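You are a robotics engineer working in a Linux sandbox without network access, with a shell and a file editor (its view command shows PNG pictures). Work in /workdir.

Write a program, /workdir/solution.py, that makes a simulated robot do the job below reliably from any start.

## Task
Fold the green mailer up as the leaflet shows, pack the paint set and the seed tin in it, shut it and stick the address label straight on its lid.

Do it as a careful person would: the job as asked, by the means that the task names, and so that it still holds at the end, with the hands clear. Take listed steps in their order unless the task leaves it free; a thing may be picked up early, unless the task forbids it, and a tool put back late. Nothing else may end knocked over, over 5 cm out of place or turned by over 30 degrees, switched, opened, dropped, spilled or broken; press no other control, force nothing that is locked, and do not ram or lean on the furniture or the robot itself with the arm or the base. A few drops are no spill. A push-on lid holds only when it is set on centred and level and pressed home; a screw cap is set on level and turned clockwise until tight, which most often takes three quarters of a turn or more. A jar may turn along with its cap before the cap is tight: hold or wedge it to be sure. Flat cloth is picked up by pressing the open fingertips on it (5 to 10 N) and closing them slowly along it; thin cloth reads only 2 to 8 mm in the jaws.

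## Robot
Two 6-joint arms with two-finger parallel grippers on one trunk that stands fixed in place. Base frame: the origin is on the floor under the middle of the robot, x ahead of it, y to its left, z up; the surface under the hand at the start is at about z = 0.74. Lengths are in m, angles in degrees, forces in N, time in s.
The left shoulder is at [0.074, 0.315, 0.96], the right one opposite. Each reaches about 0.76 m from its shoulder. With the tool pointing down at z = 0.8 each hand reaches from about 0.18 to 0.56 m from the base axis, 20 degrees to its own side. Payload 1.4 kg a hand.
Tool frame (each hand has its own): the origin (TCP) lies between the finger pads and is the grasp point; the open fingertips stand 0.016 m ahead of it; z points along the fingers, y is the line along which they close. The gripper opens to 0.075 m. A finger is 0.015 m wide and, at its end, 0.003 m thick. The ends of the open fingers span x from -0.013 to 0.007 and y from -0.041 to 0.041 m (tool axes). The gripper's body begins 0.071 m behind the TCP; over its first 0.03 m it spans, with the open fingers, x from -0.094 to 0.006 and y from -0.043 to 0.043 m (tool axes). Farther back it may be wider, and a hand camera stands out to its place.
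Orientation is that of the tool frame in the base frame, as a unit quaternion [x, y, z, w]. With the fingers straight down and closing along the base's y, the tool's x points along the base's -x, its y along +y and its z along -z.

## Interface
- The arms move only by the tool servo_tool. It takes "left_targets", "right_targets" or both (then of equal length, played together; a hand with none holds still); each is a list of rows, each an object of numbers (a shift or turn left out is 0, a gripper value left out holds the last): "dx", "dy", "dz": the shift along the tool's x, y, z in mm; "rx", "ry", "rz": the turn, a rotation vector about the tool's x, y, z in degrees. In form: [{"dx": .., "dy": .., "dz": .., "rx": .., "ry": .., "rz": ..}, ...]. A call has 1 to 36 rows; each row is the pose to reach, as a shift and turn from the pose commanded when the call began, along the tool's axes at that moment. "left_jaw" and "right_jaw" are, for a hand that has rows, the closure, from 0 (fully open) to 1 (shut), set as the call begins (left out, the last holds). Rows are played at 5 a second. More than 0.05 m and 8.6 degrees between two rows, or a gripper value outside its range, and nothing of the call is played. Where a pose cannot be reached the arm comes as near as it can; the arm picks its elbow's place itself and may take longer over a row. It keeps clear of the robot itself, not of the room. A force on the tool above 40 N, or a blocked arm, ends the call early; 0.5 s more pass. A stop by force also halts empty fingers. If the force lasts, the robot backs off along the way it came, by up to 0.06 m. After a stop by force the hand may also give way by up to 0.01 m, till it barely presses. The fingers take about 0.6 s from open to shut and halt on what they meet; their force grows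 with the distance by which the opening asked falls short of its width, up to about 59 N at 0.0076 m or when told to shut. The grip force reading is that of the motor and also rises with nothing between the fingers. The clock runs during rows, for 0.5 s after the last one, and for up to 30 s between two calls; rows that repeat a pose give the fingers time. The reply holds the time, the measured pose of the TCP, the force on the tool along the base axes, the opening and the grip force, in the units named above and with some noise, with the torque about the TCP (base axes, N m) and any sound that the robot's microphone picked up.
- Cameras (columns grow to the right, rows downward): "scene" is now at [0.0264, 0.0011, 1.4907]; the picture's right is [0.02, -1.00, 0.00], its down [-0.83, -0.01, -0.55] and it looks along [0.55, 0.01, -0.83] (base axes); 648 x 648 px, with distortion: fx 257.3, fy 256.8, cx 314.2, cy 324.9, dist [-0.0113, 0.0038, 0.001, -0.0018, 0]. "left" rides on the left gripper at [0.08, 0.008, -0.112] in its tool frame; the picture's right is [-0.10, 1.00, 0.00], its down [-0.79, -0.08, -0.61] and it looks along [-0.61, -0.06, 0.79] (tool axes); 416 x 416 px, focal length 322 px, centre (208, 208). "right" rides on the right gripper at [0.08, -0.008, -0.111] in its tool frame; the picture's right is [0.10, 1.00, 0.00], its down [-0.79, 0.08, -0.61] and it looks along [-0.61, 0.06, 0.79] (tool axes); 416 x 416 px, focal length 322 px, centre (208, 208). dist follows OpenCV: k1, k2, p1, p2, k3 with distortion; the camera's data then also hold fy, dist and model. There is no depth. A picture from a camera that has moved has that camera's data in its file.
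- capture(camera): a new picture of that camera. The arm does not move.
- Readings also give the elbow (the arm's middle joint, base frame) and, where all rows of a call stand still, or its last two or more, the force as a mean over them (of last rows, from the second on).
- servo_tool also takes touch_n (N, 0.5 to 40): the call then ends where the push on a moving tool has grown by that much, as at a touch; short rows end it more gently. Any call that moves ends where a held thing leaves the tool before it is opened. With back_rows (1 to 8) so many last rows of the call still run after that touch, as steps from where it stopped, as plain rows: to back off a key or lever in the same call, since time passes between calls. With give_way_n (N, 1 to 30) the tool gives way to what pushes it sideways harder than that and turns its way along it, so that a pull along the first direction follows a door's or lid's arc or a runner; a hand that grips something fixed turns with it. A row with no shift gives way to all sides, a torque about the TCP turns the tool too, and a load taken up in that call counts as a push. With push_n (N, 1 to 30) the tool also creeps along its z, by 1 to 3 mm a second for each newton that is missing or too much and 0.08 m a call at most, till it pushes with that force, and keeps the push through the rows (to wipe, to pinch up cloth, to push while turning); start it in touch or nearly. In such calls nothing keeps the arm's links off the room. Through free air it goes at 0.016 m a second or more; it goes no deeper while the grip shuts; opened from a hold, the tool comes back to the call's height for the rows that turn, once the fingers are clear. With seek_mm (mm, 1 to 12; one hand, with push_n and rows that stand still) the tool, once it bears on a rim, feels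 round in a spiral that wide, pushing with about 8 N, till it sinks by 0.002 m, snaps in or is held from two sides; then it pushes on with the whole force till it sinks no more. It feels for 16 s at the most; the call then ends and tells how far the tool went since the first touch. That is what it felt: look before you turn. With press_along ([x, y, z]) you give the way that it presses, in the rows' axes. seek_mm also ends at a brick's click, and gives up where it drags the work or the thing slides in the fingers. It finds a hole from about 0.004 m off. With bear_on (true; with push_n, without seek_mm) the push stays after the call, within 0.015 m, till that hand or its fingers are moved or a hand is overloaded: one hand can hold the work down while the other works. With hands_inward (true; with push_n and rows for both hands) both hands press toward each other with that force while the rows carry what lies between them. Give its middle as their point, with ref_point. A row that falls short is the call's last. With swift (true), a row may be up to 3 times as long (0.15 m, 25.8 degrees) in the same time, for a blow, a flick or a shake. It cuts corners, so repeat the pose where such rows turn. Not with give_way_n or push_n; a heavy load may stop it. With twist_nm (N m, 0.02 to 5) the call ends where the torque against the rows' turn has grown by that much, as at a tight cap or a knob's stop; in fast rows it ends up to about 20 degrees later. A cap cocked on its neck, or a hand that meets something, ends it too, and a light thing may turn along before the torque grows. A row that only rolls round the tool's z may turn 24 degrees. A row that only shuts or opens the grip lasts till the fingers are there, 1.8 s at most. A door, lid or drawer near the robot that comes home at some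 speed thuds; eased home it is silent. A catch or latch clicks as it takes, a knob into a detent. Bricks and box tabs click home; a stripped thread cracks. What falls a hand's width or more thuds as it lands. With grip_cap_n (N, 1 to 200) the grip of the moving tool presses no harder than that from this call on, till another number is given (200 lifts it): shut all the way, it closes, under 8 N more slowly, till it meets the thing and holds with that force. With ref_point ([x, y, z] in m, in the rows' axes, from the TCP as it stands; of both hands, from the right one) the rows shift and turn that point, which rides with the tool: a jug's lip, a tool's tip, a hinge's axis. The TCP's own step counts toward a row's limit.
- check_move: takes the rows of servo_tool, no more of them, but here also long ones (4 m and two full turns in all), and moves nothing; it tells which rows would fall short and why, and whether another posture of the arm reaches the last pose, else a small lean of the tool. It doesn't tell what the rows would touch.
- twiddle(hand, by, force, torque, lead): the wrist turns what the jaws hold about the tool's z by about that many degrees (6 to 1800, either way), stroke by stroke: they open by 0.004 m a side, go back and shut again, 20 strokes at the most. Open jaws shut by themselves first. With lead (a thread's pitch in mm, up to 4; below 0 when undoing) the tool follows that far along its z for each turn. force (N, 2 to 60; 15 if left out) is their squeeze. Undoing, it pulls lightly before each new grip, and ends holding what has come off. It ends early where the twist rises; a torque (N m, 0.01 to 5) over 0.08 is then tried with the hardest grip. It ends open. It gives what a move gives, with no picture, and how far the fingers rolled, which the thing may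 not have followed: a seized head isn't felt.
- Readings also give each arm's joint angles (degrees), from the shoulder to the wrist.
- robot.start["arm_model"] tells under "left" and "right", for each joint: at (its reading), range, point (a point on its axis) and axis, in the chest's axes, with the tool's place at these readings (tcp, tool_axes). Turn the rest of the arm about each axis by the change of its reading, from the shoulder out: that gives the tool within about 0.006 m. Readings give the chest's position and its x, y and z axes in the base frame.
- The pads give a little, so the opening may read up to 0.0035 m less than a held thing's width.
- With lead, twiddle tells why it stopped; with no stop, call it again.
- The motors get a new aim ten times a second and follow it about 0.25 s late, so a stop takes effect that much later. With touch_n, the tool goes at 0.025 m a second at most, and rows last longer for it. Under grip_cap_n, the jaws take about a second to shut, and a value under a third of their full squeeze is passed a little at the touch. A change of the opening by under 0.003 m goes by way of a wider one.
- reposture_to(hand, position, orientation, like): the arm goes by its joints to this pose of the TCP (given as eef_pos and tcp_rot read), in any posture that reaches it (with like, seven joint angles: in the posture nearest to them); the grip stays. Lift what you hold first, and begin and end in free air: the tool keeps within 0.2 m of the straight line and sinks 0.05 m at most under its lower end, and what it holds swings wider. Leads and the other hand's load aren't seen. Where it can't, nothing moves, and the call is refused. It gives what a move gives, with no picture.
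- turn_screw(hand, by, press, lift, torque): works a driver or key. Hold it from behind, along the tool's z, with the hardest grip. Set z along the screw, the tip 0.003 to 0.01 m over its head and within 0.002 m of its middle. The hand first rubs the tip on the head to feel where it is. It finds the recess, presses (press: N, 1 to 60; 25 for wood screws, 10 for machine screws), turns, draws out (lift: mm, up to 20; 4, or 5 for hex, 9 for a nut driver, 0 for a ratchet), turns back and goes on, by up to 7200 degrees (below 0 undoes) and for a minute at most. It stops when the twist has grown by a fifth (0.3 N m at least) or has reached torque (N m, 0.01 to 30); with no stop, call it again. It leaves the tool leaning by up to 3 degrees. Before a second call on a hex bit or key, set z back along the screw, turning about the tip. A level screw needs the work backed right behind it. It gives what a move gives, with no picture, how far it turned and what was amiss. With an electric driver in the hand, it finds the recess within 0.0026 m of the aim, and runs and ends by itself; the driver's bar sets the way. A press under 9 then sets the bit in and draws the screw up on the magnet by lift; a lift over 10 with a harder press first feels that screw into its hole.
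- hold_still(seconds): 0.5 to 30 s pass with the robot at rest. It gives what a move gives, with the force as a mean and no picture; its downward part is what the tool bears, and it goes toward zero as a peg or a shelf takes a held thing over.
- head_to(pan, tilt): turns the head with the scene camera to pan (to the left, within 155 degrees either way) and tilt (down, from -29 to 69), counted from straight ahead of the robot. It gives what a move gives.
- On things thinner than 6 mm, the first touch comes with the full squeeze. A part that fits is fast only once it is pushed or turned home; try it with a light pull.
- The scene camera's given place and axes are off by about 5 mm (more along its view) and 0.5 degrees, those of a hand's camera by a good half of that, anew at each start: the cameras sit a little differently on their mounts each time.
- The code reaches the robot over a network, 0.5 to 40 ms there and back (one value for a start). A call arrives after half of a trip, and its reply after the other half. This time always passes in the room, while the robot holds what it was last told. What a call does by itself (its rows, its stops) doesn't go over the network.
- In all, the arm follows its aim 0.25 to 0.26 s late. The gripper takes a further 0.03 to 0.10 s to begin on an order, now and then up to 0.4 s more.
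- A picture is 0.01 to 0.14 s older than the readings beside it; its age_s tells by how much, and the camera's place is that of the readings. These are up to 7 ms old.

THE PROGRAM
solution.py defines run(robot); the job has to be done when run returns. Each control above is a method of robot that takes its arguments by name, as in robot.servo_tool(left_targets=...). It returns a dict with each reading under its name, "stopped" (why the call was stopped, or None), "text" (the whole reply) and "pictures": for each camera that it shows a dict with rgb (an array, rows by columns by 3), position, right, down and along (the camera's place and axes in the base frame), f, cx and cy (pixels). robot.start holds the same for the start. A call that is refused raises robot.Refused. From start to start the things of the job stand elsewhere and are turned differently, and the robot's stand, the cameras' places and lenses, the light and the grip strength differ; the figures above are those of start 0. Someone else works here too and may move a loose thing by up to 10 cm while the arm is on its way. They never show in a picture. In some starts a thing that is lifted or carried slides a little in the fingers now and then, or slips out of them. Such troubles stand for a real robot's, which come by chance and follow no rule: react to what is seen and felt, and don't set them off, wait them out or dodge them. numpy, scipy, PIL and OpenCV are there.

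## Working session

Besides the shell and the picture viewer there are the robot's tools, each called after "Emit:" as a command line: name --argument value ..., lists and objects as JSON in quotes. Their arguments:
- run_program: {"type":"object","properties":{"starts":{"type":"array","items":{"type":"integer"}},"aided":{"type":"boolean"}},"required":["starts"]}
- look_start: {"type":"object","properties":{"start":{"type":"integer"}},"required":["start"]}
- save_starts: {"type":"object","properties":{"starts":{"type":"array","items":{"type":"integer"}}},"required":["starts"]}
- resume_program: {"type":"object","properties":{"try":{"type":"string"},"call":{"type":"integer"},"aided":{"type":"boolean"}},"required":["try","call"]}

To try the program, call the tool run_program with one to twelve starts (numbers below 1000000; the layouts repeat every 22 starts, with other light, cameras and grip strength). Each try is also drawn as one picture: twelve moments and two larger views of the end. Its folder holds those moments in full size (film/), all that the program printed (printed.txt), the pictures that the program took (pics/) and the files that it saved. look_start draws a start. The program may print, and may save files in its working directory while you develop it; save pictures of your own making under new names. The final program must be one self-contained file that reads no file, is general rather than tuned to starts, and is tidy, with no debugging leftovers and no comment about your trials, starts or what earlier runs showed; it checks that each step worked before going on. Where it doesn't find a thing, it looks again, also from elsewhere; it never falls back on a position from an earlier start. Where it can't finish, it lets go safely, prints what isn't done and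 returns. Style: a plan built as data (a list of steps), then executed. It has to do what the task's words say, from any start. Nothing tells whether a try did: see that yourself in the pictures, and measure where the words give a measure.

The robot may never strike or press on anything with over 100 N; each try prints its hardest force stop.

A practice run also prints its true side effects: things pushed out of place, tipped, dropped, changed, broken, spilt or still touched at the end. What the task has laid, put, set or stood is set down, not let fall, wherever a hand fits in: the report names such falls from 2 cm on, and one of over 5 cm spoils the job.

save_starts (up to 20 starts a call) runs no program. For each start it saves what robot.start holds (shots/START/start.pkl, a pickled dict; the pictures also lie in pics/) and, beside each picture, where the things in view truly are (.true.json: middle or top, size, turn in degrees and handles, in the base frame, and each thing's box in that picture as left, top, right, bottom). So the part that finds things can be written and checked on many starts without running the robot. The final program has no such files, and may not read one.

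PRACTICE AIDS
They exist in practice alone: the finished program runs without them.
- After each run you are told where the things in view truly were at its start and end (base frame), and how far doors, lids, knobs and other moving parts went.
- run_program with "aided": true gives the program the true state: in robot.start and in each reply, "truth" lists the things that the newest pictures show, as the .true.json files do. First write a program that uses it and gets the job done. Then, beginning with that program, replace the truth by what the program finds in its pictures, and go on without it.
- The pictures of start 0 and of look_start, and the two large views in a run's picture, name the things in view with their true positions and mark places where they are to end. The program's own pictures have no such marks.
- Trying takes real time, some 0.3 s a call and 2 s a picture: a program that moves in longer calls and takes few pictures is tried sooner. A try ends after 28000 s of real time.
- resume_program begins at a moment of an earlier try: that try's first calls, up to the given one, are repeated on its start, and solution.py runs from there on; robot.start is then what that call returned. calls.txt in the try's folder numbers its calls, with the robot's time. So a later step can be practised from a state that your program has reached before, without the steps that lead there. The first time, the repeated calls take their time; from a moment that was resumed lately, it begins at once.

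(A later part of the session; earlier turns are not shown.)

```bash
cd /workdir && wc -l src/*.py && cat src/g_fold.py
```

```text
   318 src/a_base.py
   255 src/b_sight.py
   114 src/c_things.py
   264 src/d_cell.py
    62 src/e_survey.py
   206 src/f_touch.py
   203 src/g_fold.py
   141 src/g_slide.py
   145 src/h_pack.py
    88 src/i_shut.py
   121 src/j_label.py
   190 src/k_plan.py
  2107 total


# -------------------------------------------------------------------------------------- folding

def press(cell, hand, way):
    """Sets the shut fingertips down on the card and leans on them."""
    cell.travel(hand, above(way.pose, 20), 0)
    cell.move({hand: [Way(way.pose), Way(way.pose, way.force * (0, 0, 1))]}, speed=0.035)


def unpress(cell, hand, height=25):
    cell.move({hand: [cell.aimed(hand), above(cell.aimed(hand), height)]})


def stroke(cell, hand, inward, outward, spots, most=4, dwell=0, held=slice(None)):
    """One hand goes through the touches while the other holds the mailer down at one of the spots.
    The crease is given `dwell` seconds to set."""
    ways, hold, worst = plan_pair(cell, hand, inward + outward, spots, held=held)
    inward, outward = ways[:len(inward)], ways[len(inward):]
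    yield worst
    press(cell, OTHER[hand], hold)
    cell.travel(hand, inward[0].pose, 0)
    gone = cell.follow(hand, inward[1:], most)
    if dwell:
        cell.wait(dwell)
    cell.move({hand: outward if gone > len(inward) - 3 else [Way(way.pose) for way in inward[gone - 1::-1]]}, speed=0.08)
    unpress(cell, OTHER[hand])


def prise(cell, hand, panel, edge, spots, passes):
    """Creases a flat panel by the friction of a fingertip on its cut edge, in passes of (push, angle).
    Once the edge stands a little off the table, the pad gets a better hold and needs less push."""
    way, hold, worst = plan_prise(cell, hand, panel, edge, spots)
    inward = unit(way(0, 1).force)
    yield worst
    press(cell, OTHER[hand], hold)
    cell.travel(hand, way(0, 0, 0, 14, 15).pose, way(0).opening)
    for push, goal in passes:
        cell.move({hand: [way(0, 0, 0, 14, 5), way(0, 0, -3, 14), way(0, 1.5, -3)]}, speed=0.025)
        cell.move({hand: [way(0, 8, -3), way(0, push, -1)], OTHER[hand]: [hold] * 2})
        too_low = (cell.pose(hand)[2, 3] - way(0).pose[2, 3]) / MM
        too_near = 3.5 * (cell.push(hand) @ inward - push)
        cell.move({hand: [way(angle, push, min(angle / 12, 1.8), too_near, 1 + too_low) for angle in np.linspace(0, goal, 7)[1:]]})
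        cell.wait(2)
        cell.move({hand: [Way(cell.pose(hand)), way(goal - 15, 0, 0, 18, 10), way(goal / 3, 0, 0, 18)],
                   OTHER[hand]: [Way(hold.pose, hold.force * (0, 0, 1))] * 3})
    unpress(cell, OTHER[hand])


def prise_wing(cell, hand):
    s = SIDE[hand]
    yield from prise(cell, hand, hand + ' lid wing', (s * 136, 187), [(-s * 50, 187), (-s * 20, 187)], [(11, 32), (5, 50)])


def under_wing(mailer, hand):
    """Touches that bring the fingertips under the lid's raised wing."""
    s = SIDE[hand]
    return [Touch(mailer, None, (s * 155, 187, 15)), Touch(mailer, None, (s * 150, 187, 4)),
            Touch(mailer.changed({hand + ' lid wing': 50}), None, (s * 100, 187, 3), wedge=(-s, 0))]


def crease_front(cell, hand):
    """Rears the mailer up from its front wall, which then stands high enough for a finger."""
    s, spot = SIDE[hand], (SIDE[hand] * 58, 187, 0)
    entry = under_wing(cell.mailer, hand)
    up = arc(entry[-1].mailer.changed({'rear': 6, FRONT: 6, BACK: 4, 'lid': 2}),
             {'rear': 72, FRONT: 72, BACK: 8, 'lid': 4}, 'lid', spot, 1)
    ease = arc(up[-1].mailer, {'rear': 38, FRONT: 38, BACK: 0, 'lid': 0}, 'lid', spot)[1:]
    down = arc(ease[-1].mailer, {'rear': 8}, 'lid', spot)[1:] + [Touch(entry[-1].mailer, None, (s * 160, 187, 10))]
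    ways, hold, worst = plan_pair(cell, hand, entry + up + ease + down, [(0, -73), (s * 25, -73)], held=slice(-len(down)))
    yield worst
    press(cell, OTHER[hand], hold)
    cell.travel(hand, ways[0].pose, 0)
    cell.move({hand: ways[1:-len(down)]}, speed=0.07)
    unpress(cell, OTHER[hand], 60)
    cell.move({hand: ways[-len(down):]})


def raise_back(cell, hand):
    s, spot = SIDE[hand], (SIDE[hand] * 58, 187, 0)
    entry = under_wing(cell.mailer, hand)
    up = arc(entry[-1].mailer.changed({BACK: 12, 'lid': 5}), {BACK: 100, 'lid': 7}, 'lid', spot, (1.7, 1.2))
    ease = arc(up[-1].mailer, {BACK: 42, 'lid': 0}, 'lid', spot, (1, 0), (s * 58, 187, 12))
    yield from stroke(cell, hand, entry + up, ease + [Touch(ease[-1].mailer, 'lid', (s * 150, 187, 12))],
                      [(-s * 40, -10), (-s * 20, -10), (-s * 40, -25), (-s * 20, -25)])


def stand_front(cell, hand):
    x, mailer = SIDE[hand] * 15, cell.mailer
    up = arc(mailer, {FRONT: 146}, FRONT, (x, -110, 0), (1, 3), (x, -108, 0))
    ease = arc(up[-2].mailer, {FRONT: 80}, FRONT, (x, -108, 0), (2, 0), (x, -110, 10))
    yield from stroke(cell, hand, [Touch(mailer, FRONT, (x, -122, 10))] + up, ease, [(-x, 22), (-2 * x, 22)], 8, 30)


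def stand_back(cell, hand):
    s, mailer, spot = SIDE[hand], cell.mailer, (SIDE[hand] * 45, 170, 0)
    entry = [Touch(mailer, 'lid', (s * x, 170, 14)) for x in (150, 45)]
    up = arc(mailer, {BACK: 137, 'lid': 10}, 'lid', spot, (0.3, 1.5)) + [Touch(mailer.changed({BACK: 142, 'lid': 16}), 'lid', spot, 2)]
    ease = arc(up[-2].mailer, {BACK: 78, 'lid': 2}, 'lid', spot, (1, 0), (s * 45, 170, 12))
    yield from stroke(cell, hand, entry + up, ease + [Touch(ease[-1].mailer, 'lid', (s * 150, 170, 12))],
                      [(-s * 140, 0), (-s * 125, -10), (-s * 175, 0)], dwell=30)


def fold_ear(cell, hand, wall):
    s, mailer, ear = SIDE[hand], cell.mailer, f"{hand} {wall.split()[0]} ear"
    x, y = s * 132, 72 * (1 if wall == BACK else -1)
    fold = arc(mailer, {ear: 146, wall: 86}, ear, (x, y, 0), 1.1, step=20)
    ease = arc(fold[-1].mailer, {ear: 75}, ear, (x, y, 0), 0, (x, y, 10))
    yield from stroke(cell, hand, [Touch(mailer, ear, (s * 150, y * 1.1, 12)), Touch(mailer, ear, (x, y, 10))] + fold, ease,
                      [(-s * 30, 0), (-s * 45, 0), (-s * 30, -y / 4)], 2.5, 15)


def side_panels(hand):
    return [f'{hand} {name}' for name in ('outer wall', 'wall top', 'inner wall', 'front ear', 'back ear')]


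def prise_side(cell, hand):
    s = SIDE[hand]
    yield from prise(cell, hand, hand + ' wall top', (s * 225.6, 0), [(-s * 40, 0), (-s * 20, 0)], [(11, 38), (5, 50)])


def plan_drawing(cell, hand, square, other_ways):
    """The ways on which a finger on each of this side's ears draws the front and back walls upright."""
    s, mailer, ears = SIDE[hand], cell.mailer, (hand + ' front ear', hand + ' back ear')

    def way(state, lean, push):
        frames = state.frames()
        a, b = [apply(frames[ear] @ inverse(PANELS[ear].hinge), np.array([s * 128, y, CARD / 2]) * MM)
                for ear, y in zip(ears, (-110, 110))]
        return Way(shift((a + b) / 2) @ turn('z', mailer['yaw'] + 90 - 90 * s) @ turn('y', lean) @ DOWN @ shift(13 * MM, 0, -7 * MM),
                   np.array([0, 0, -push]), np.linalg.norm(a - b) / MM - 4)

    options = [[way(mailer, lean, 1.5), way(square, lean, 7)] for lean in (40, 35, 45, 30, 25, 20)]
    return best_ways(cell, hand, options, [mailer, square], other_ways, ears)


def roll_side(cell, hand):
    """The inner finger stands the side up against the ears and rolls it over, pushing close to the
    two creases so that both bend. The outer finger comes down behind the wall."""
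    s, mailer = SIDE[hand], cell.mailer
    names = outer, top, inner = side_panels(hand)[:3]
    rest = np.array([mailer[name] for name in names])
    # the three creases; the fingertip's place on the inner wall and the opening (mm); outward lean; push
    stages = [(rest - (12, 0, 0), 20, 45, 48, 0), (rest, 20, 45, 48, 0.3),
              ((72, *rest[1:] + (6, 9)), 20, 45, 48, 1.2), ((91, *rest[1:] + (12, 18)), 20, 45, 44, 2.4),
              ((91, 62, 106), 20, 41, 32, 4), ((91, 77, 124), 20, 37, 24, 4.5), ((90, 91, 141), 21, 31, 15, 4.5),
              ((90, 93, 157), 23, 24, 8, 3), ((90, 90, 162), 27, 21, 2, 0), ((90, 90, 162), 46, 28, 2, 0)]
    states = [mailer.changed({FRONT: 90, BACK: 90, **dict(zip(names, row[0]))}) for row in stages]
    options = [[Way(shift(apply(frame, (0, place * MM, -3 * MM))) @ turn('z', mailer['yaw']) @ turn('y', s * lean)
                    @ shift(s * opening / 2 * MM, 0, 0) @ turn('z', 90) @ DOWN @ turn('y', -tilt) @ shift(0, 0, -16 * MM),
                    frame[:3, 2] * push, opening)
                for state, (_, place, opening, lean, push) in zip(states, stages) for frame in [state.frames()[inner]]]
               for tilt in (25, 30, 35, 40, 45, 50)]
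    ways, worst = best_ways(cell, hand, options, states, skip=side_panels(hand))
    loose = mailer[OTHER[hand] + ' inner wall'] < 150
    if loose:
        (spread, drawn), cost = plan_drawing(cell, OTHER[hand], states[-1], ways[-3:])
        yield max(worst, cost)
        cell.travel(OTHER[hand], above(spread.pose, 15), spread.opening)
        cell.move({OTHER[hand]: [spread, Way(spread.pose, drawn.force * 0.8)]}, speed=0.025)
    else:
        hold, cost = plan_hold(cell, OTHER[hand], [(-s * 50, 0), (-s * 35, 0)], np.array([0, 0, -10]), states[-1:], ways[-3:])
        yield max(worst, cost)
        press(cell, OTHER[hand], hold)
    cell.clicks = 0
    cell.travel(hand, ways[0].pose, ways[0].opening)
    cell.follow(hand, ways[1:4], 3)
    if loose:
        cell.move({OTHER[hand]: [drawn] * 3}, jaws={OTHER[hand]: drawn.opening - 4}, grip_cap_n=8)
    cell.follow(hand, ways[4:], 8, grip_cap_n=25)
    cell.set_jaws(hand, 0, 6, grip_cap_n=60)
    cell.wait(10)
    cell.set_jaws(hand, 30)
    unpress(cell, hand, 70)
    unpress(cell, OTHER[hand])


def raise_side(cell, hand):
    """Stands the side up against the ears. The fingers then wipe over it, starting so near the crease
    on top of the outer wall that this one breaks before the next one gives."""
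    s, mailer = SIDE[hand], cell.mailer
    names = outer, top, inner = side_panels(hand)[:3]
    lifted = mailer.changed({top: 4, inner: max(mailer[inner], 28)})
    entry = [Touch(mailer, None, (s * 243, 0, 20)), Touch(mailer, None, (s * 237, 0, 4)),
             Touch(lifted.changed({outer: 4}), None, (s * 210, 0, 5), wedge=(-s, 0))]
    up = arc(lifted.changed({outer: 14}), {outer: 88}, inner, (s * 192, 0, 0), 1.5, (s * 171, 0, 0), 20)
    over = [Touch(mailer.changed(dict(zip(names, angles))), inner, (s * x, 0, 0), push)
            for *angles, x, push in ((93, 9, 40, 174, 4), (95, 16, 54, 177, 6), (96, 30, 72, 181, 6),
                                     (96, 48, 92, 185, 5.5), (94, 62, 106, 186, 5), (88, 72, 116, 186, 4.5))]
    ease = arc(over[-1].mailer, {outer: 50, top: 40, inner: 65}, inner, over[-1].spot, 0, (s * 178, 0, 18), 20)
    yield from stroke(cell, hand, entry + up + over, ease, [(-s * 30, 0), (-s * 10, 0)], 8, 8)


def seat_side(cell, hand):
    """Presses on top of the folded side till its tabs click into their slots."""
    way, worst = plan_ridge(cell, hand, [cell.mailer])
    yield worst
    press(cell, hand, way)
    cell.wait(3)
    unpress(cell, hand)
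    if cell.clicks:
        cell.locked.update(side_panels(hand))
        cell.mailer.update(zip(side_panels(hand), (90, 84, 180, 90, 90)))
```

```bash
cd /workdir && cat src/k_plan.py && cat dev/all.py dev/r1.py
```

```text
# ----------------------------------------------------------------------------------------- plan

# Where the mailer should lie: about this x (mm) and yaw, and so far (mm) from the table's edge.
Station = namedtuple('Station', 'x yaw footing')
NEAR, REARING, FOLDING, SHUTTING = Station(345, -90, 15), Station(405, -85, 105), Station(405, -90, 70), Station(430, -90, 70)

# creases: for each, the least angle that shows success, and the usual one. proof: a further test.
# needs: earlier steps that must still hold. hides: creases out of sight afterwards. ease: the strain
# above which a better place for the mailer is sought. Unless `vital`, a failed step is passed over.
Step = namedtuple('Step', 'what action args station creases needs proof hides ease vital',
                  defaults=[(), None, {}, (), lambda cell: True, (), 1.2, True])


def make_plan():
    wings = [hand + ' lid wing' for hand in HANDS]
    plan = [
        Step('find everything on the table', survey),
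        *[Step(f'calibrate the {hand} arm', calibrate, [hand]) for hand in HANDS],
        Step('prise a lid wing up', prise_wing, ['left'], NEAR, {wings[0]: (14, 25)}),
        Step('crease the front wall', crease_front, ['left'], REARING, {FRONT: (20, 36)}, ['prise a lid wing up'], ease=1.8),
        Step('crease the back wall', raise_back, ['left'], FOLDING, {BACK: (28, 45)}, ['prise a lid wing up'], ease=1.8),
        Step('stand the front wall up', stand_front, ['left'], FOLDING, {FRONT: (74, 83)}),
        Step('stand the back wall up', stand_back, ['left'], FOLDING, {BACK: (74, 83), 'lid': (-20, 4)}, ease=1.5),
        *[Step(f'fold the {hand} {end} ear in', fold_ear, [hand, end + ' wall'], FOLDING, {f'{hand} {end} ear': (70, 82)})
          for hand in HANDS for end in ('back', 'front')],
        *[Step(f'prise the {hand} side up', prise_side, [hand], FOLDING, {hand + ' inner wall': (10, 18)}) for hand in HANDS]]
    for hand in HANDS:
        outer, top, inner, *ears = side_panels(hand)
        plan += [
            Step(f'raise the {hand} side', raise_side, [hand], FOLDING, {outer: (35, 50), top: (0, 40), inner: (40, 64)},
                 [*[f'fold the {ear} in' for ear in ears], f'prise the {hand} side up']),
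            Step(f'roll the {hand} side in', roll_side, [hand], FOLDING, {outer: (75, 90), top: (0, 80), inner: (155, 180)}, ease=1.6),
            Step(f"click the {hand} side's tabs home", seat_side, [hand], proof=lambda cell, inner=inner: inner in cell.locked, vital=False)]
    for name in GIFTS:
        plan += [
            Step(f'find the {name}', locate, ['left', name], proof=lambda cell, name=name: name in cell.found),
            Step(f'bring the {name} within reach', draw_nearer, ['left', name], needs=[f'find the {name}'],
                 proof=partial(within_reach, hand='left', name=name)),
            Step(f'pack the {name}', pack, ['left', name], SHUTTING, needs=[f'bring the {name} within reach'],
                 proof=lambda cell, name=name: name in cell.packed, ease=1.6)]
    return plan + [
        *[Step(f'fold the {wing} in', fold_wing, [hand], SHUTTING, {wing: (78, 88)}, ease=2) for hand, wing in zip(HANDS, wings)],
        Step('crease the tuck flap', fold_flap, ['left'], SHUTTING, {FLAP: (35, 52), 'lid': (-20, 0)}, ease=2),
        Step('lower the lid', lower_lid, ['left'], SHUTTING, {'lid': (35, 48)}, [f'fold the {wing} in' for wing in wings], ease=2),
        Step('tuck the flap in', tuck_flap, ['left'], None, {'lid': (64, 75), FLAP: (0, 97)}, hides=[FLAP, FRONT, BACK, *wings]),
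        Step('press the lid shut', press_lid, ['left'], None, {'lid': (86, 94), FLAP: (0, 86)}),
        Step('find the label', locate_label, ['right'], proof=lambda cell: LABEL in cell.found),
        Step('stick the label on the lid', stick_label, ['right'], SHUTTING, needs=['find the label'], ease=1.5),
        Step('press the label down', press_label, [], SHUTTING, ease=2, vital=False),
        Step('leave the lid shut', press_lid, ['left'], None, {'lid': (86, 94)}, proof=lambda cell: cell.mailer['lid'] >= 86)]


def imagined(cell, mailer):
    twin = copy(cell)
    twin.mailer = mailer
    return twin


def choose_place(cell, step, strain_here):
    """Where the mailer should lie for the step, which is rehearsed at the likeliest places."""
    mailer, station = cell.mailer, step.station
    least = cell.table_edge / MM + station.footing

    def oddness(x, y, yaw):
        return ((x - max(station.x, least)) / 70) ** 2 + ((y + 10) / 200) ** 2 + (wrap(yaw - station.yaw) / 45) ** 2 + lack(x, least - 15, least)

    odd = oddness(mailer['x'], mailer['y'], mailer['yaw'])
    if strain_here < step.ease and odd < 0.3:
        return mailer
    places = np.stack(np.meshgrid(*PLACES.values(), indexing='ij'), -1).reshape(-1, 3)
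    odds = oddness(*places.T) + lack(clearances(cell)[0].ravel(), 0.002, 0.025) ** 2
    best, least_cost, fresh = mailer, strain_here + odd - 0.3, np.ones(len(places), bool)
    for count in range(40):
        number = np.where(fresh, odds, np.inf).argmin()
        if odds[number] > least_cost or count > 0 and least_cost < step.ease + count / 12:
            break
        there = mailer.changed(dict(zip(PLACES, map(float, places[number]))))
        cost = next(step.action(imagined(cell, there), *step.args)) + odds[number]
        if cost < least_cost:
            best, least_cost = there, cost
        fresh &= np.linalg.norm((places - places[number]) / (28, 45, 9), axis=1) > 1 + count / 30
    return best


def let_go(cell):
    """Takes the hands off the mailer and puts back what they carry."""
    for hand in HANDS:
        with suppress(Trouble, cell.robot.Refused):
            cell.move({hand: [cell.pose(hand)]}, jaws={} if hand in cell.taken_from else {hand: min(cell.grip(hand) + 15, OPEN)})
            if not cell.idle(hand):
                pose, arm = cell.pose(hand), cell.arms[hand]
                exits = np.array([above(pose, up) @ shift(0, 0, -back * MM) for up, back in ((40, 0), (25, 25), (5, 40), (15, 0))])
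                q = arm.joints(exits)
                cell.move({hand: [exits[np.where(arm.slack(q) > 1, cell.room(hand, q, 0, cell.mailer), -1).argmax()]]})
    for hand, way in list(cell.taken_from.items()):
        with suppress(Trouble, cell.robot.Refused):
            if cell.grip(hand) > 10 or way.opening < OPEN:
                cell.travel(hand, above(way.pose, 40))
                cell.move({hand: [way]})
            cell.release(hand, way.opening)
            cell.move({hand: [cell.aimed(hand) @ shift(0, 0, -0.04)]})


class Foreman:
    """Carries a plan out, checking each step and trying it again where it has failed."""

    TRIES = 4

    def __init__(self, cell, plan):
        self.cell, self.steps = cell, {step.what: step for step in plan}
        self.tried, self.finished, self.failures = set(), set(), Counter()

    def bent(self, step):
        return all(self.cell.mailer[name] >= least for name, (least, _) in step.creases.items())

    def holds(self, step):
        if step.proof is not Step._field_defaults['proof']:
            return step.proof(self.cell)
        return step.what in (self.tried if step.creases else self.finished) and self.bent(step)

    def prepare(self, step):
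        """The step's action, planned and ready, with the mailer at a place that suits it."""
        action = step.action(self.cell, *step.args)
        worst = next(action)
        if step.station and (place := choose_place(self.cell, step, worst)) is not self.cell.mailer:
            slide(self.cell, place)
            observe(self.cell)
            action = step.action(self.cell, *step.args)
            worst = next(action)
        if worst > 5:
            raise Trouble('the hands have no room for it')
        return action

    def act(self, step):
        action = self.prepare(step)
        self.tried.add(step.what)
        perform(action)
        self.finished.add(step.what)

    def inspect(self, step):
        """Matches the pictures with the mailer as the step should leave it, failing that as it was before."""
        cell, before = self.cell, self.cell.mailer
        cell.mailer = before.changed({name: usual for name, (_, usual) in step.creases.items() if step.what in self.tried})
        views = watch(cell)
        observe(cell, views, step.hides)
        if self.bent(step):
            cell.locked.update(step.hides)
        else:
            cell.mailer = before.changed({key: cell.mailer[key] for key in PLACES})
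            observe(cell, views)

    def attempt(self, step):
        for part in [self.act] + [self.inspect] * bool(step.creases or step.station):
            try:
                part(step)
            except (Trouble, self.cell.robot.Refused) as trouble:
                print(f'While trying to {step.what}: {trouble}')
                let_go(self.cell)

    def ensure(self, step):
        """Whether the step holds in the end."""
        while not self.holds(step):
            if self.failures[step.what] >= self.TRIES or any(
                    not self.ensure(need) and need.vital for need in map(self.steps.get, step.needs)):
                return False
            if not self.holds(step):
                self.attempt(step)
                self.failures[step.what] += not self.holds(step)
        return True

    def carry_out(self):
        """Gives the steps that are not done."""
        undone = list(self.steps)
        for step in self.steps.values():
            if self.ensure(step):
                undone.remove(step.what)
            elif step.vital:
                break
        return undone


def run(robot):
    cell = Cell(robot)
    undone = Foreman(cell, make_plan()).carry_out()
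    let_go(cell)
    with suppress(Trouble, robot.Refused):
        cell.park()
    print('Not done: ' + '; '.join(undone) if undone else 'The mailer is folded, packed, shut and labelled.')
def main(cell): work(cell)
def main(cell):
    DETAIL.extend(['roll_side','raise_side'])
    f=Foreman(cell,make_plan());f.tried,f.finished,_=cell.boss
    for n in ('prise the left side up','raise the left side','roll the left side in'):
        TOP[0]=n;f.attempt(f.steps[n])
```

```bash
cd /workdir && cat src/a_base.py
```

```text
"""Folds the green mailer, packs the paint set and the seed tin, shuts the lid and labels it.

Lengths are in m and poses are 4 x 4 matrices in the base frame, unless a name or a comment says
otherwise. Places on the mailer are in mm: x to its right, y towards its lid, z up from the table.
"""
import re
from collections import Counter, namedtuple
from contextlib import suppress
from copy import copy
from functools import cached_property, partial

import cv2
import numpy as np
from scipy.ndimage import grey_erosion, map_coordinates, uniform_filter1d
from scipy.spatial.transform import Rotation

TABLE = 0.74
HANDS = ('left', 'right')
OTHER = {'left': 'right', 'right': 'left'}
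SIDE = {'left': -1, 'right': 1}          # along the mailer's x
MM = 0.001
UP = np.array([0, 0, 1.0])
RANDOM = np.random.default_rng(0)


class Trouble(Exception):
    """A step did not go as planned."""


def perform(action):
    """An action is a generator: it plans and yields the plan's strain; only when resumed does it move."""
    for _ in action:
        pass


# ------------------------------------------------------------------------------------- geometry

def unit(v):
    v = np.asarray(v, float)
    return v / np.maximum(np.linalg.norm(v, axis=-1, keepdims=True), 1e-12)


def cos_sin(degrees):
    return np.cos(np.radians(degrees)), np.sin(np.radians(degrees))


def wrap(degrees, period=360):
    return (degrees + period / 2) % period - period / 2


def shift(*xyz):
    xyz = np.asarray(xyz[0] if len(xyz) == 1 else xyz, float)
    pose = np.tile(np.eye(4), xyz.shape[:-1] + (1, 1))
    pose[..., :3, 3] = xyz
    return pose


def turn(axis, degrees):
    i, j = {'x': (1, 2), 'y': (2, 0), 'z': (0, 1)}[axis]
    c, s = cos_sin(degrees)
    pose = np.tile(np.eye(4), np.shape(c) + (1, 1))
    pose[..., i, i], pose[..., i, j], pose[..., j, i], pose[..., j, j] = c, -s, s, c
    return pose


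def rigid(move, rotation_vector):
    pose = shift(move)
    pose[:3, :3] = cv2.Rodrigues(np.radians(np.asarray(rotation_vector, float)))[0]
    return pose


def rotation_vector(pose):
    return Rotation.from_matrix(pose[..., :3, :3]).as_rotvec(degrees=True)


def inverse(pose):
    return np.linalg.inv(pose)


def apply(pose, points):
    points = np.asarray(points, float)
    if points.ndim == 1:
        return pose[..., :3, :3] @ points + pose[..., :3, 3]
    return points @ np.swapaxes(pose[..., :3, :3], -1, -2) + pose[..., None, :3, 3]


def between(a, b, share, pivot=(0, 0, 0)):
    """Poses on the way from a to b, with the pivot (given in their frame) on a straight line."""
    share = np.asarray(share, float)[:, None]
    poses = shift(apply(a, pivot) * (1 - share) + apply(b, pivot) * share)
    poses[:, :3, :3] = a[:3, :3] @ Rotation.from_rotvec(
        share * rotation_vector(inverse(a) @ b), degrees=True).as_matrix()
    return poses @ shift(-np.asarray(pivot, float))


def above(pose, millimetres):
    return shift(0, 0, millimetres * MM) @ pose


def yaw_of(pose):
    return np.degrees(np.arctan2(pose[1, 0], pose[0, 0]))


class Block(namedtuple('Block', 'pose size')):
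    @property
    def top(self):
        return self.pose[:3, 3] + self.size[2] / 2 * UP

    def distance(self, points):
        beyond = np.abs(apply(inverse(self.pose), points)) - np.asarray(self.size) / 2
        return np.linalg.norm(np.maximum(beyond, 0), axis=-1) + np.minimum(beyond.max(-1), 0)


# ----------------------------------------------------------------------------------------- arms

class Arm:
    """Kinematics and shape of one arm. Joint angles are in degrees and alike for both arms.

    `error` holds what the motors' readings miss: 6 joint offsets, the shift (mm) and tilt of the
    arm's foot, the shift (mm) and turn of the hand's camera, and 4 joints' sag per N m."""

    AXES = (2, 1, 1, 1, 0, 2)
    LOW = np.array([-140, -80, 22, -85, -85, -114])
    HIGH = np.array([140, 112, 170, 85, 85, 114])
    STIFFNESS = np.radians([80, 80, 80, 10, 10, 10])        # N m a degree, of the motors
    GIVE = np.array([0.15, 0.06, 0.07, 0.5, 0.6, 0.5])      # degrees an N m, beyond the motors
    FRICTION = np.array([0.13, 0.38, 0.22, 0.15, 0.12, 0.15])   # degrees by which a joint lags
    SPREAD = np.array([2.5] * 6 + [10, 10, 5, 0.7, 0.7] + [2.5] * 3 + [0.5] * 3 + [0.1, 0.1, 0.3, 0.3])
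    # Balls (x, y, z, radius in mm, tool frame) that fill one shut finger and the gripper's body.
    FINGER = np.array([(0, 1.5, 12, 3), (-3, 2, 3, 5), (-8, 2.5, -9, 7), (-14, 4, -24, 10),
                       (-8, 6, -46, 8), (-30, 6, -42, 11), (-52, 6, -52, 10)])
    BODY = np.array([(x, y, -82, 14) for x in (-6, -82) for y in (-32, -11, 11, 32)] +
                    [(-44, -18, -85, 27), (-44, 18, -85, 27), (-44, 0, -125, 34), (15, 0, -121, 9),
                     (40, 0, -121, 9), (62, 0, -121, 10), (87, 0, -121, 23), (-44, 0, -170, 38),
                     (-88, 0, -112, 20), (-78, 0, -60, 17)])

    def __init__(self, hand):
        self.foot = shift(0.06, -0.3 * SIDE[hand], 0.96)
        self.error = np.zeros(len(self.SPREAD))
        self.load = []                   # balls that fill what the hand carries

    def links(self, q):
        q = np.moveaxis(np.asarray(q, float), -1, 0)
        frames = [self.foot @ turn('z', q[0])]
        frames.append(frames[-1] @ shift(0.02, 0, 0) @ turn('y', q[1]))
        frames.append(frames[-1] @ shift(0, 0, 0.264) @ turn('y', q[2]))
        frames.append(frames[-1] @ shift(-0.06, 0, 0.245) @ turn('y', q[3]))
        frames.append(frames[-1] @ shift(0, 0, 0.074) @ turn('x', q[4]))
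        frames.append(frames[-1] @ turn('z', q[5]))
        frames.append(frames[-1] @ shift(0.044, 0, 0.1663))
        return frames

    def read_pose(self, q):
        return self.links(q)[-1]

    def read_joints(self, pose):
        """Joint angles at which the motors read this pose; NaN where it is too far away."""
        wrist = apply(pose, (-0.044, 0, -0.1663)) - self.foot[:3, 3]
        swing = np.degrees(np.arctan2(wrist[..., 1], wrist[..., 0]))
        m = turn('z', -swing) @ pose
        pitch = np.arctan2(m[..., 0, 2], m[..., 2, 2]) % (2 * np.pi)
        out = np.hypot(wrist[..., 0], wrist[..., 1]) - 0.02 - 0.074 * np.sin(pitch)
        up = wrist[..., 2] - 0.074 * np.cos(pitch)
        upper, fore = 0.264, np.hypot(0.06, 0.245)
        with np.errstate(invalid='ignore'):
            bend = np.arccos((out ** 2 + up ** 2 - upper ** 2 - fore ** 2) / (2 * upper * fore))
        shoulder = np.arctan2(out, up) - np.arctan2(fore * np.sin(bend), upper + fore * np.cos(bend))
        elbow = bend + np.arctan2(0.06, 0.245)
        rest = (shoulder, elbow, pitch - shoulder - elbow, -np.arcsin(np.clip(m[..., 1, 2], -1, 1)),
                np.arctan2(m[..., 1, 0], m[..., 1, 1]))
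        return np.stack([swing] + [np.degrees(a) for a in rest], -1)

    @staticmethod
    def levers(frames, point):
        """Torque on each joint for a unit force at the point: (..., 6, 3)."""
        return np.stack([np.cross(f[..., :3, axis], point - f[..., :3, 3])
                         for f, axis in zip(frames, Arm.AXES)], -2)

    def joint_error(self, q, error):
        frames = self.links(q)
        weight = -self.levers(frames, apply(frames[5], (0, 0, 0.04)))[..., 2] * [0, 22, 18, 11, 9, 0]
        return error[:6] + weight * (self.GIVE + np.r_[0, error[17:21], 0])

    def foot_error(self, error):
        return self.foot @ rigid(error[6:9] * MM, [*error[9:11], 0]) @ inverse(self.foot)

    def pose(self, q, error=None):
        """Where the tool truly is when the motors read q."""
        error = self.error if error is None else error
        return self.foot_error(error) @ self.read_pose(q + self.joint_error(q, error))

    def joints(self, pose):
        q = self.read_joints(inverse(self.foot_error(self.error)) @ pose)
        return q - self.joint_error(q, self.error)

    def slack(self, q):
        """Degrees to the nearest end of a joint's range."""
        return np.nan_to_num(np.minimum(q - self.LOW, self.HIGH - q).min(-1), nan=-90)

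    def lead(self, q, force):
        """How far the command must lie beyond q for the fingertips to push with this force."""
        frames = self.links(q)
        torque = (self.levers(frames, apply(frames[-1], (0, 0, 0.012))) * np.asarray(force)[..., None, :]).sum(-1)
        return torque * (1 / self.STIFFNESS + self.GIVE)

    def push(self, q, command):
        """The force with which the fingertips push, from how far the joints trail their command."""
        frames = self.links(q)
        weight = 1 / np.array([0.4, 0.6, 0.6, 0.07, 0.07, 0.07])
        levers = self.levers(frames, apply(frames[-1], (0, 0, 0.012)))
        return np.linalg.lstsq(levers * weight[:, None], (command - q) * self.STIFFNESS * weight, rcond=None)[0]

    def haste(self, q, step):
        """The force that the motors would read if their aim jumped by this step."""
        frames = self.links(q)
        axes = [frame[:3, axis] for frame, axis in zip(frames, self.AXES)]
        return np.linalg.norm(np.linalg.solve(np.c_[self.levers(frames, frames[-1][:3, 3]), axes],
                                              step * self.STIFFNESS)[:3])

    def balls(self, q, opening):
        """Centres and radii of balls that fill the arm: fingers in pairs from their tips, then the rest."""
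        frames = self.links(q + self.joint_error(q, self.error))
        finger = self.FINGER + [0, opening / 2, 0, 0]
        hand = np.vstack([np.stack([finger, finger * [1, -1, 1, 1]], 1).reshape(-1, 4), self.BODY, *self.load]) * MM
        wrist = np.array([(-0.072, 0, 0.075, 0.042), (-0.05, 0, 0.03, 0.036), (0, 0, 0, 0.048)])
        fore = np.array([(-0.06, 0, z, 0.038) for z in (0.2, 0.15, 0.1, 0.05)] + [(0, 0, 0, 0.055)])
        parts = ((frames[6], hand), (frames[3], wrist), (frames[2], fore))
        foot = self.foot_error(self.error)
        return (np.concatenate([apply(foot @ f, b[:, :3]) for f, b in parts], -2),
                np.concatenate([b[:, 3] for _, b in parts]))


# --------------------------------------------------------------------------------------- mailer

CARD = 2.8
FRONT, BACK, FLAP = 'front wall', 'back wall', 'tuck flap'
Panel = namedtuple('Panel', 'parent hinge outline sides')


def make_panels():
    """Each panel's parent, hinge frame (x along the crease, y into the panel) and flat outline."""
    def both(half):
        return half + [(-x, y) for x, y in half[::-1]]

    ear = [(90, 58.7), (137, 58.7), (142.2, 63), (142.2, 102.5), (118, 115.7), (90, 117.4)]
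    wing = [(82, 122), (100, 127.5), (113, 136.7), (126, 151.5), (136, 169.5), (136, 204), (82, 223)]
    rows = [('base', None, 0, 0, 0, both([(93.1, -56.5), (93.1, 56.5)])),
            ('front wall', 'base', 0, -56.5, 180, both([(90, -119.5), (90, -56.5)])),
            ('back wall', 'base', 0, 56.5, 0, both([(90, 56.5), (90, 119.6)])),
            ('lid', 'back wall', 0, 119.6, 0, both([(82, 119.6), (82, 229)])),
            ('tuck flap', 'lid', 0, 229, 0, both([(77, 229), (77, 268), (71, 280), (59, 285.3)]))]
    for side, s in SIDE.items():
        for name, parent, x, y, outline in (
                ('front ear', 'front wall', 90, -88, [(x, -y) for x, y in ear]),
                ('back ear', 'back wall', 90, 88, ear),
                ('outer wall', 'base', 93.1, 0, [(93.1, -57.7), (156.4, -57.7), (156.4, 57.7), (93.1, 57.7)]),
                ('wall top', side + ' outer wall', 156.4, 0, [(156.4, -53.4), (163, -53.3), (163, 53.3), (156.4, 53.4)]),
                ('inner wall', side + ' wall top', 163, 0, [(163, -53.3), (225.6, -51.3), (225.6, 51.3), (163, 53.3)]),
                ('lid wing', 'lid', 82, 187, wing)):
            rows.append((f'{side} {name}', parent, s * x, y, -90 * s, [(s * x, y) for x, y in outline]))
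    panels = {}
    for name, parent, x, y, heading, outline in rows:
        hinge = shift(x * MM, y * MM, CARD / 2 * MM) @ turn('z', heading)
        corners = apply(inverse(hinge), np.c_[outline, np.full(len(outline), CARD / 2)] * MM)
        if cv2.contourArea(corners[:, :2].astype(np.float32), True) < 0:
            corners = corners[::-1]
        normals = np.cross(unit(np.roll(corners, -1, 0) - corners), (0, 0, 1))
        panels[name] = Panel(parent, hinge, corners, np.resize(np.c_[normals, (corners * normals).sum(1)], (8, 4)))
    return panels


PANELS = make_panels()
STEP_TO = {name: inverse(PANELS[p.parent].hinge) @ p.hinge for name, p in PANELS.items() if p.parent}


class Mailer(dict):
    """The mailer's state: 'x', 'y' (mm, base frame), 'yaw', each crease's angle by its panel (an inner
    wall's counts from its outer wall), and 'rear', the angle by which its base stands up from the front crease."""

    def __missing__(self, key):
        return 0.0

    def changed(self, changes):
        return Mailer({**self, **changes})

    @property
    def pose(self):
        return shift(self['x'] * MM, self['y'] * MM, TABLE) @ turn('z', self['yaw'])

    def at(self, *xyz):
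        """The mailer's frame, moved to a place given in mm."""
        return self.pose @ shift(np.array(xyz, float) * MM)

    def frames(self):
        """Each panel's frame: x along its crease, y towards its far edge, z out of its inner face."""
        pivot = PANELS['front wall'].hinge
        frames = {'base': self.pose @ pivot @ turn('x', -self['rear']) @ inverse(pivot) @ PANELS['base'].hinge}
        angles = [self[name] - self[PANELS[name].parent] * ('inner' in name) for name in STEP_TO]
        for (name, step), fold in zip(STEP_TO.items(), turn('x', angles)):
            frames[name] = frames[PANELS[name].parent] @ step @ fold
        return frames

    def stack(self):
        return np.array(list(self.frames().values()))

    def distance(self, points, skip=()):
        nearest = np.full(points.shape[:-1], np.inf)
        for name, frame in self.frames().items():
            if name not in skip:
                local = apply(inverse(frame), points)
                nearest = np.minimum(nearest, np.hypot(np.maximum(outside(name, local), 0), local[..., 2]))
        return nearest - CARD / 2 * MM


def outside(name, local):
    """How far points, given in a panel's frame, lie beyond its outline."""
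    sides = PANELS[name].sides
    return (local @ sides[:, :3].T - sides[:, 3]).max(-1)
```

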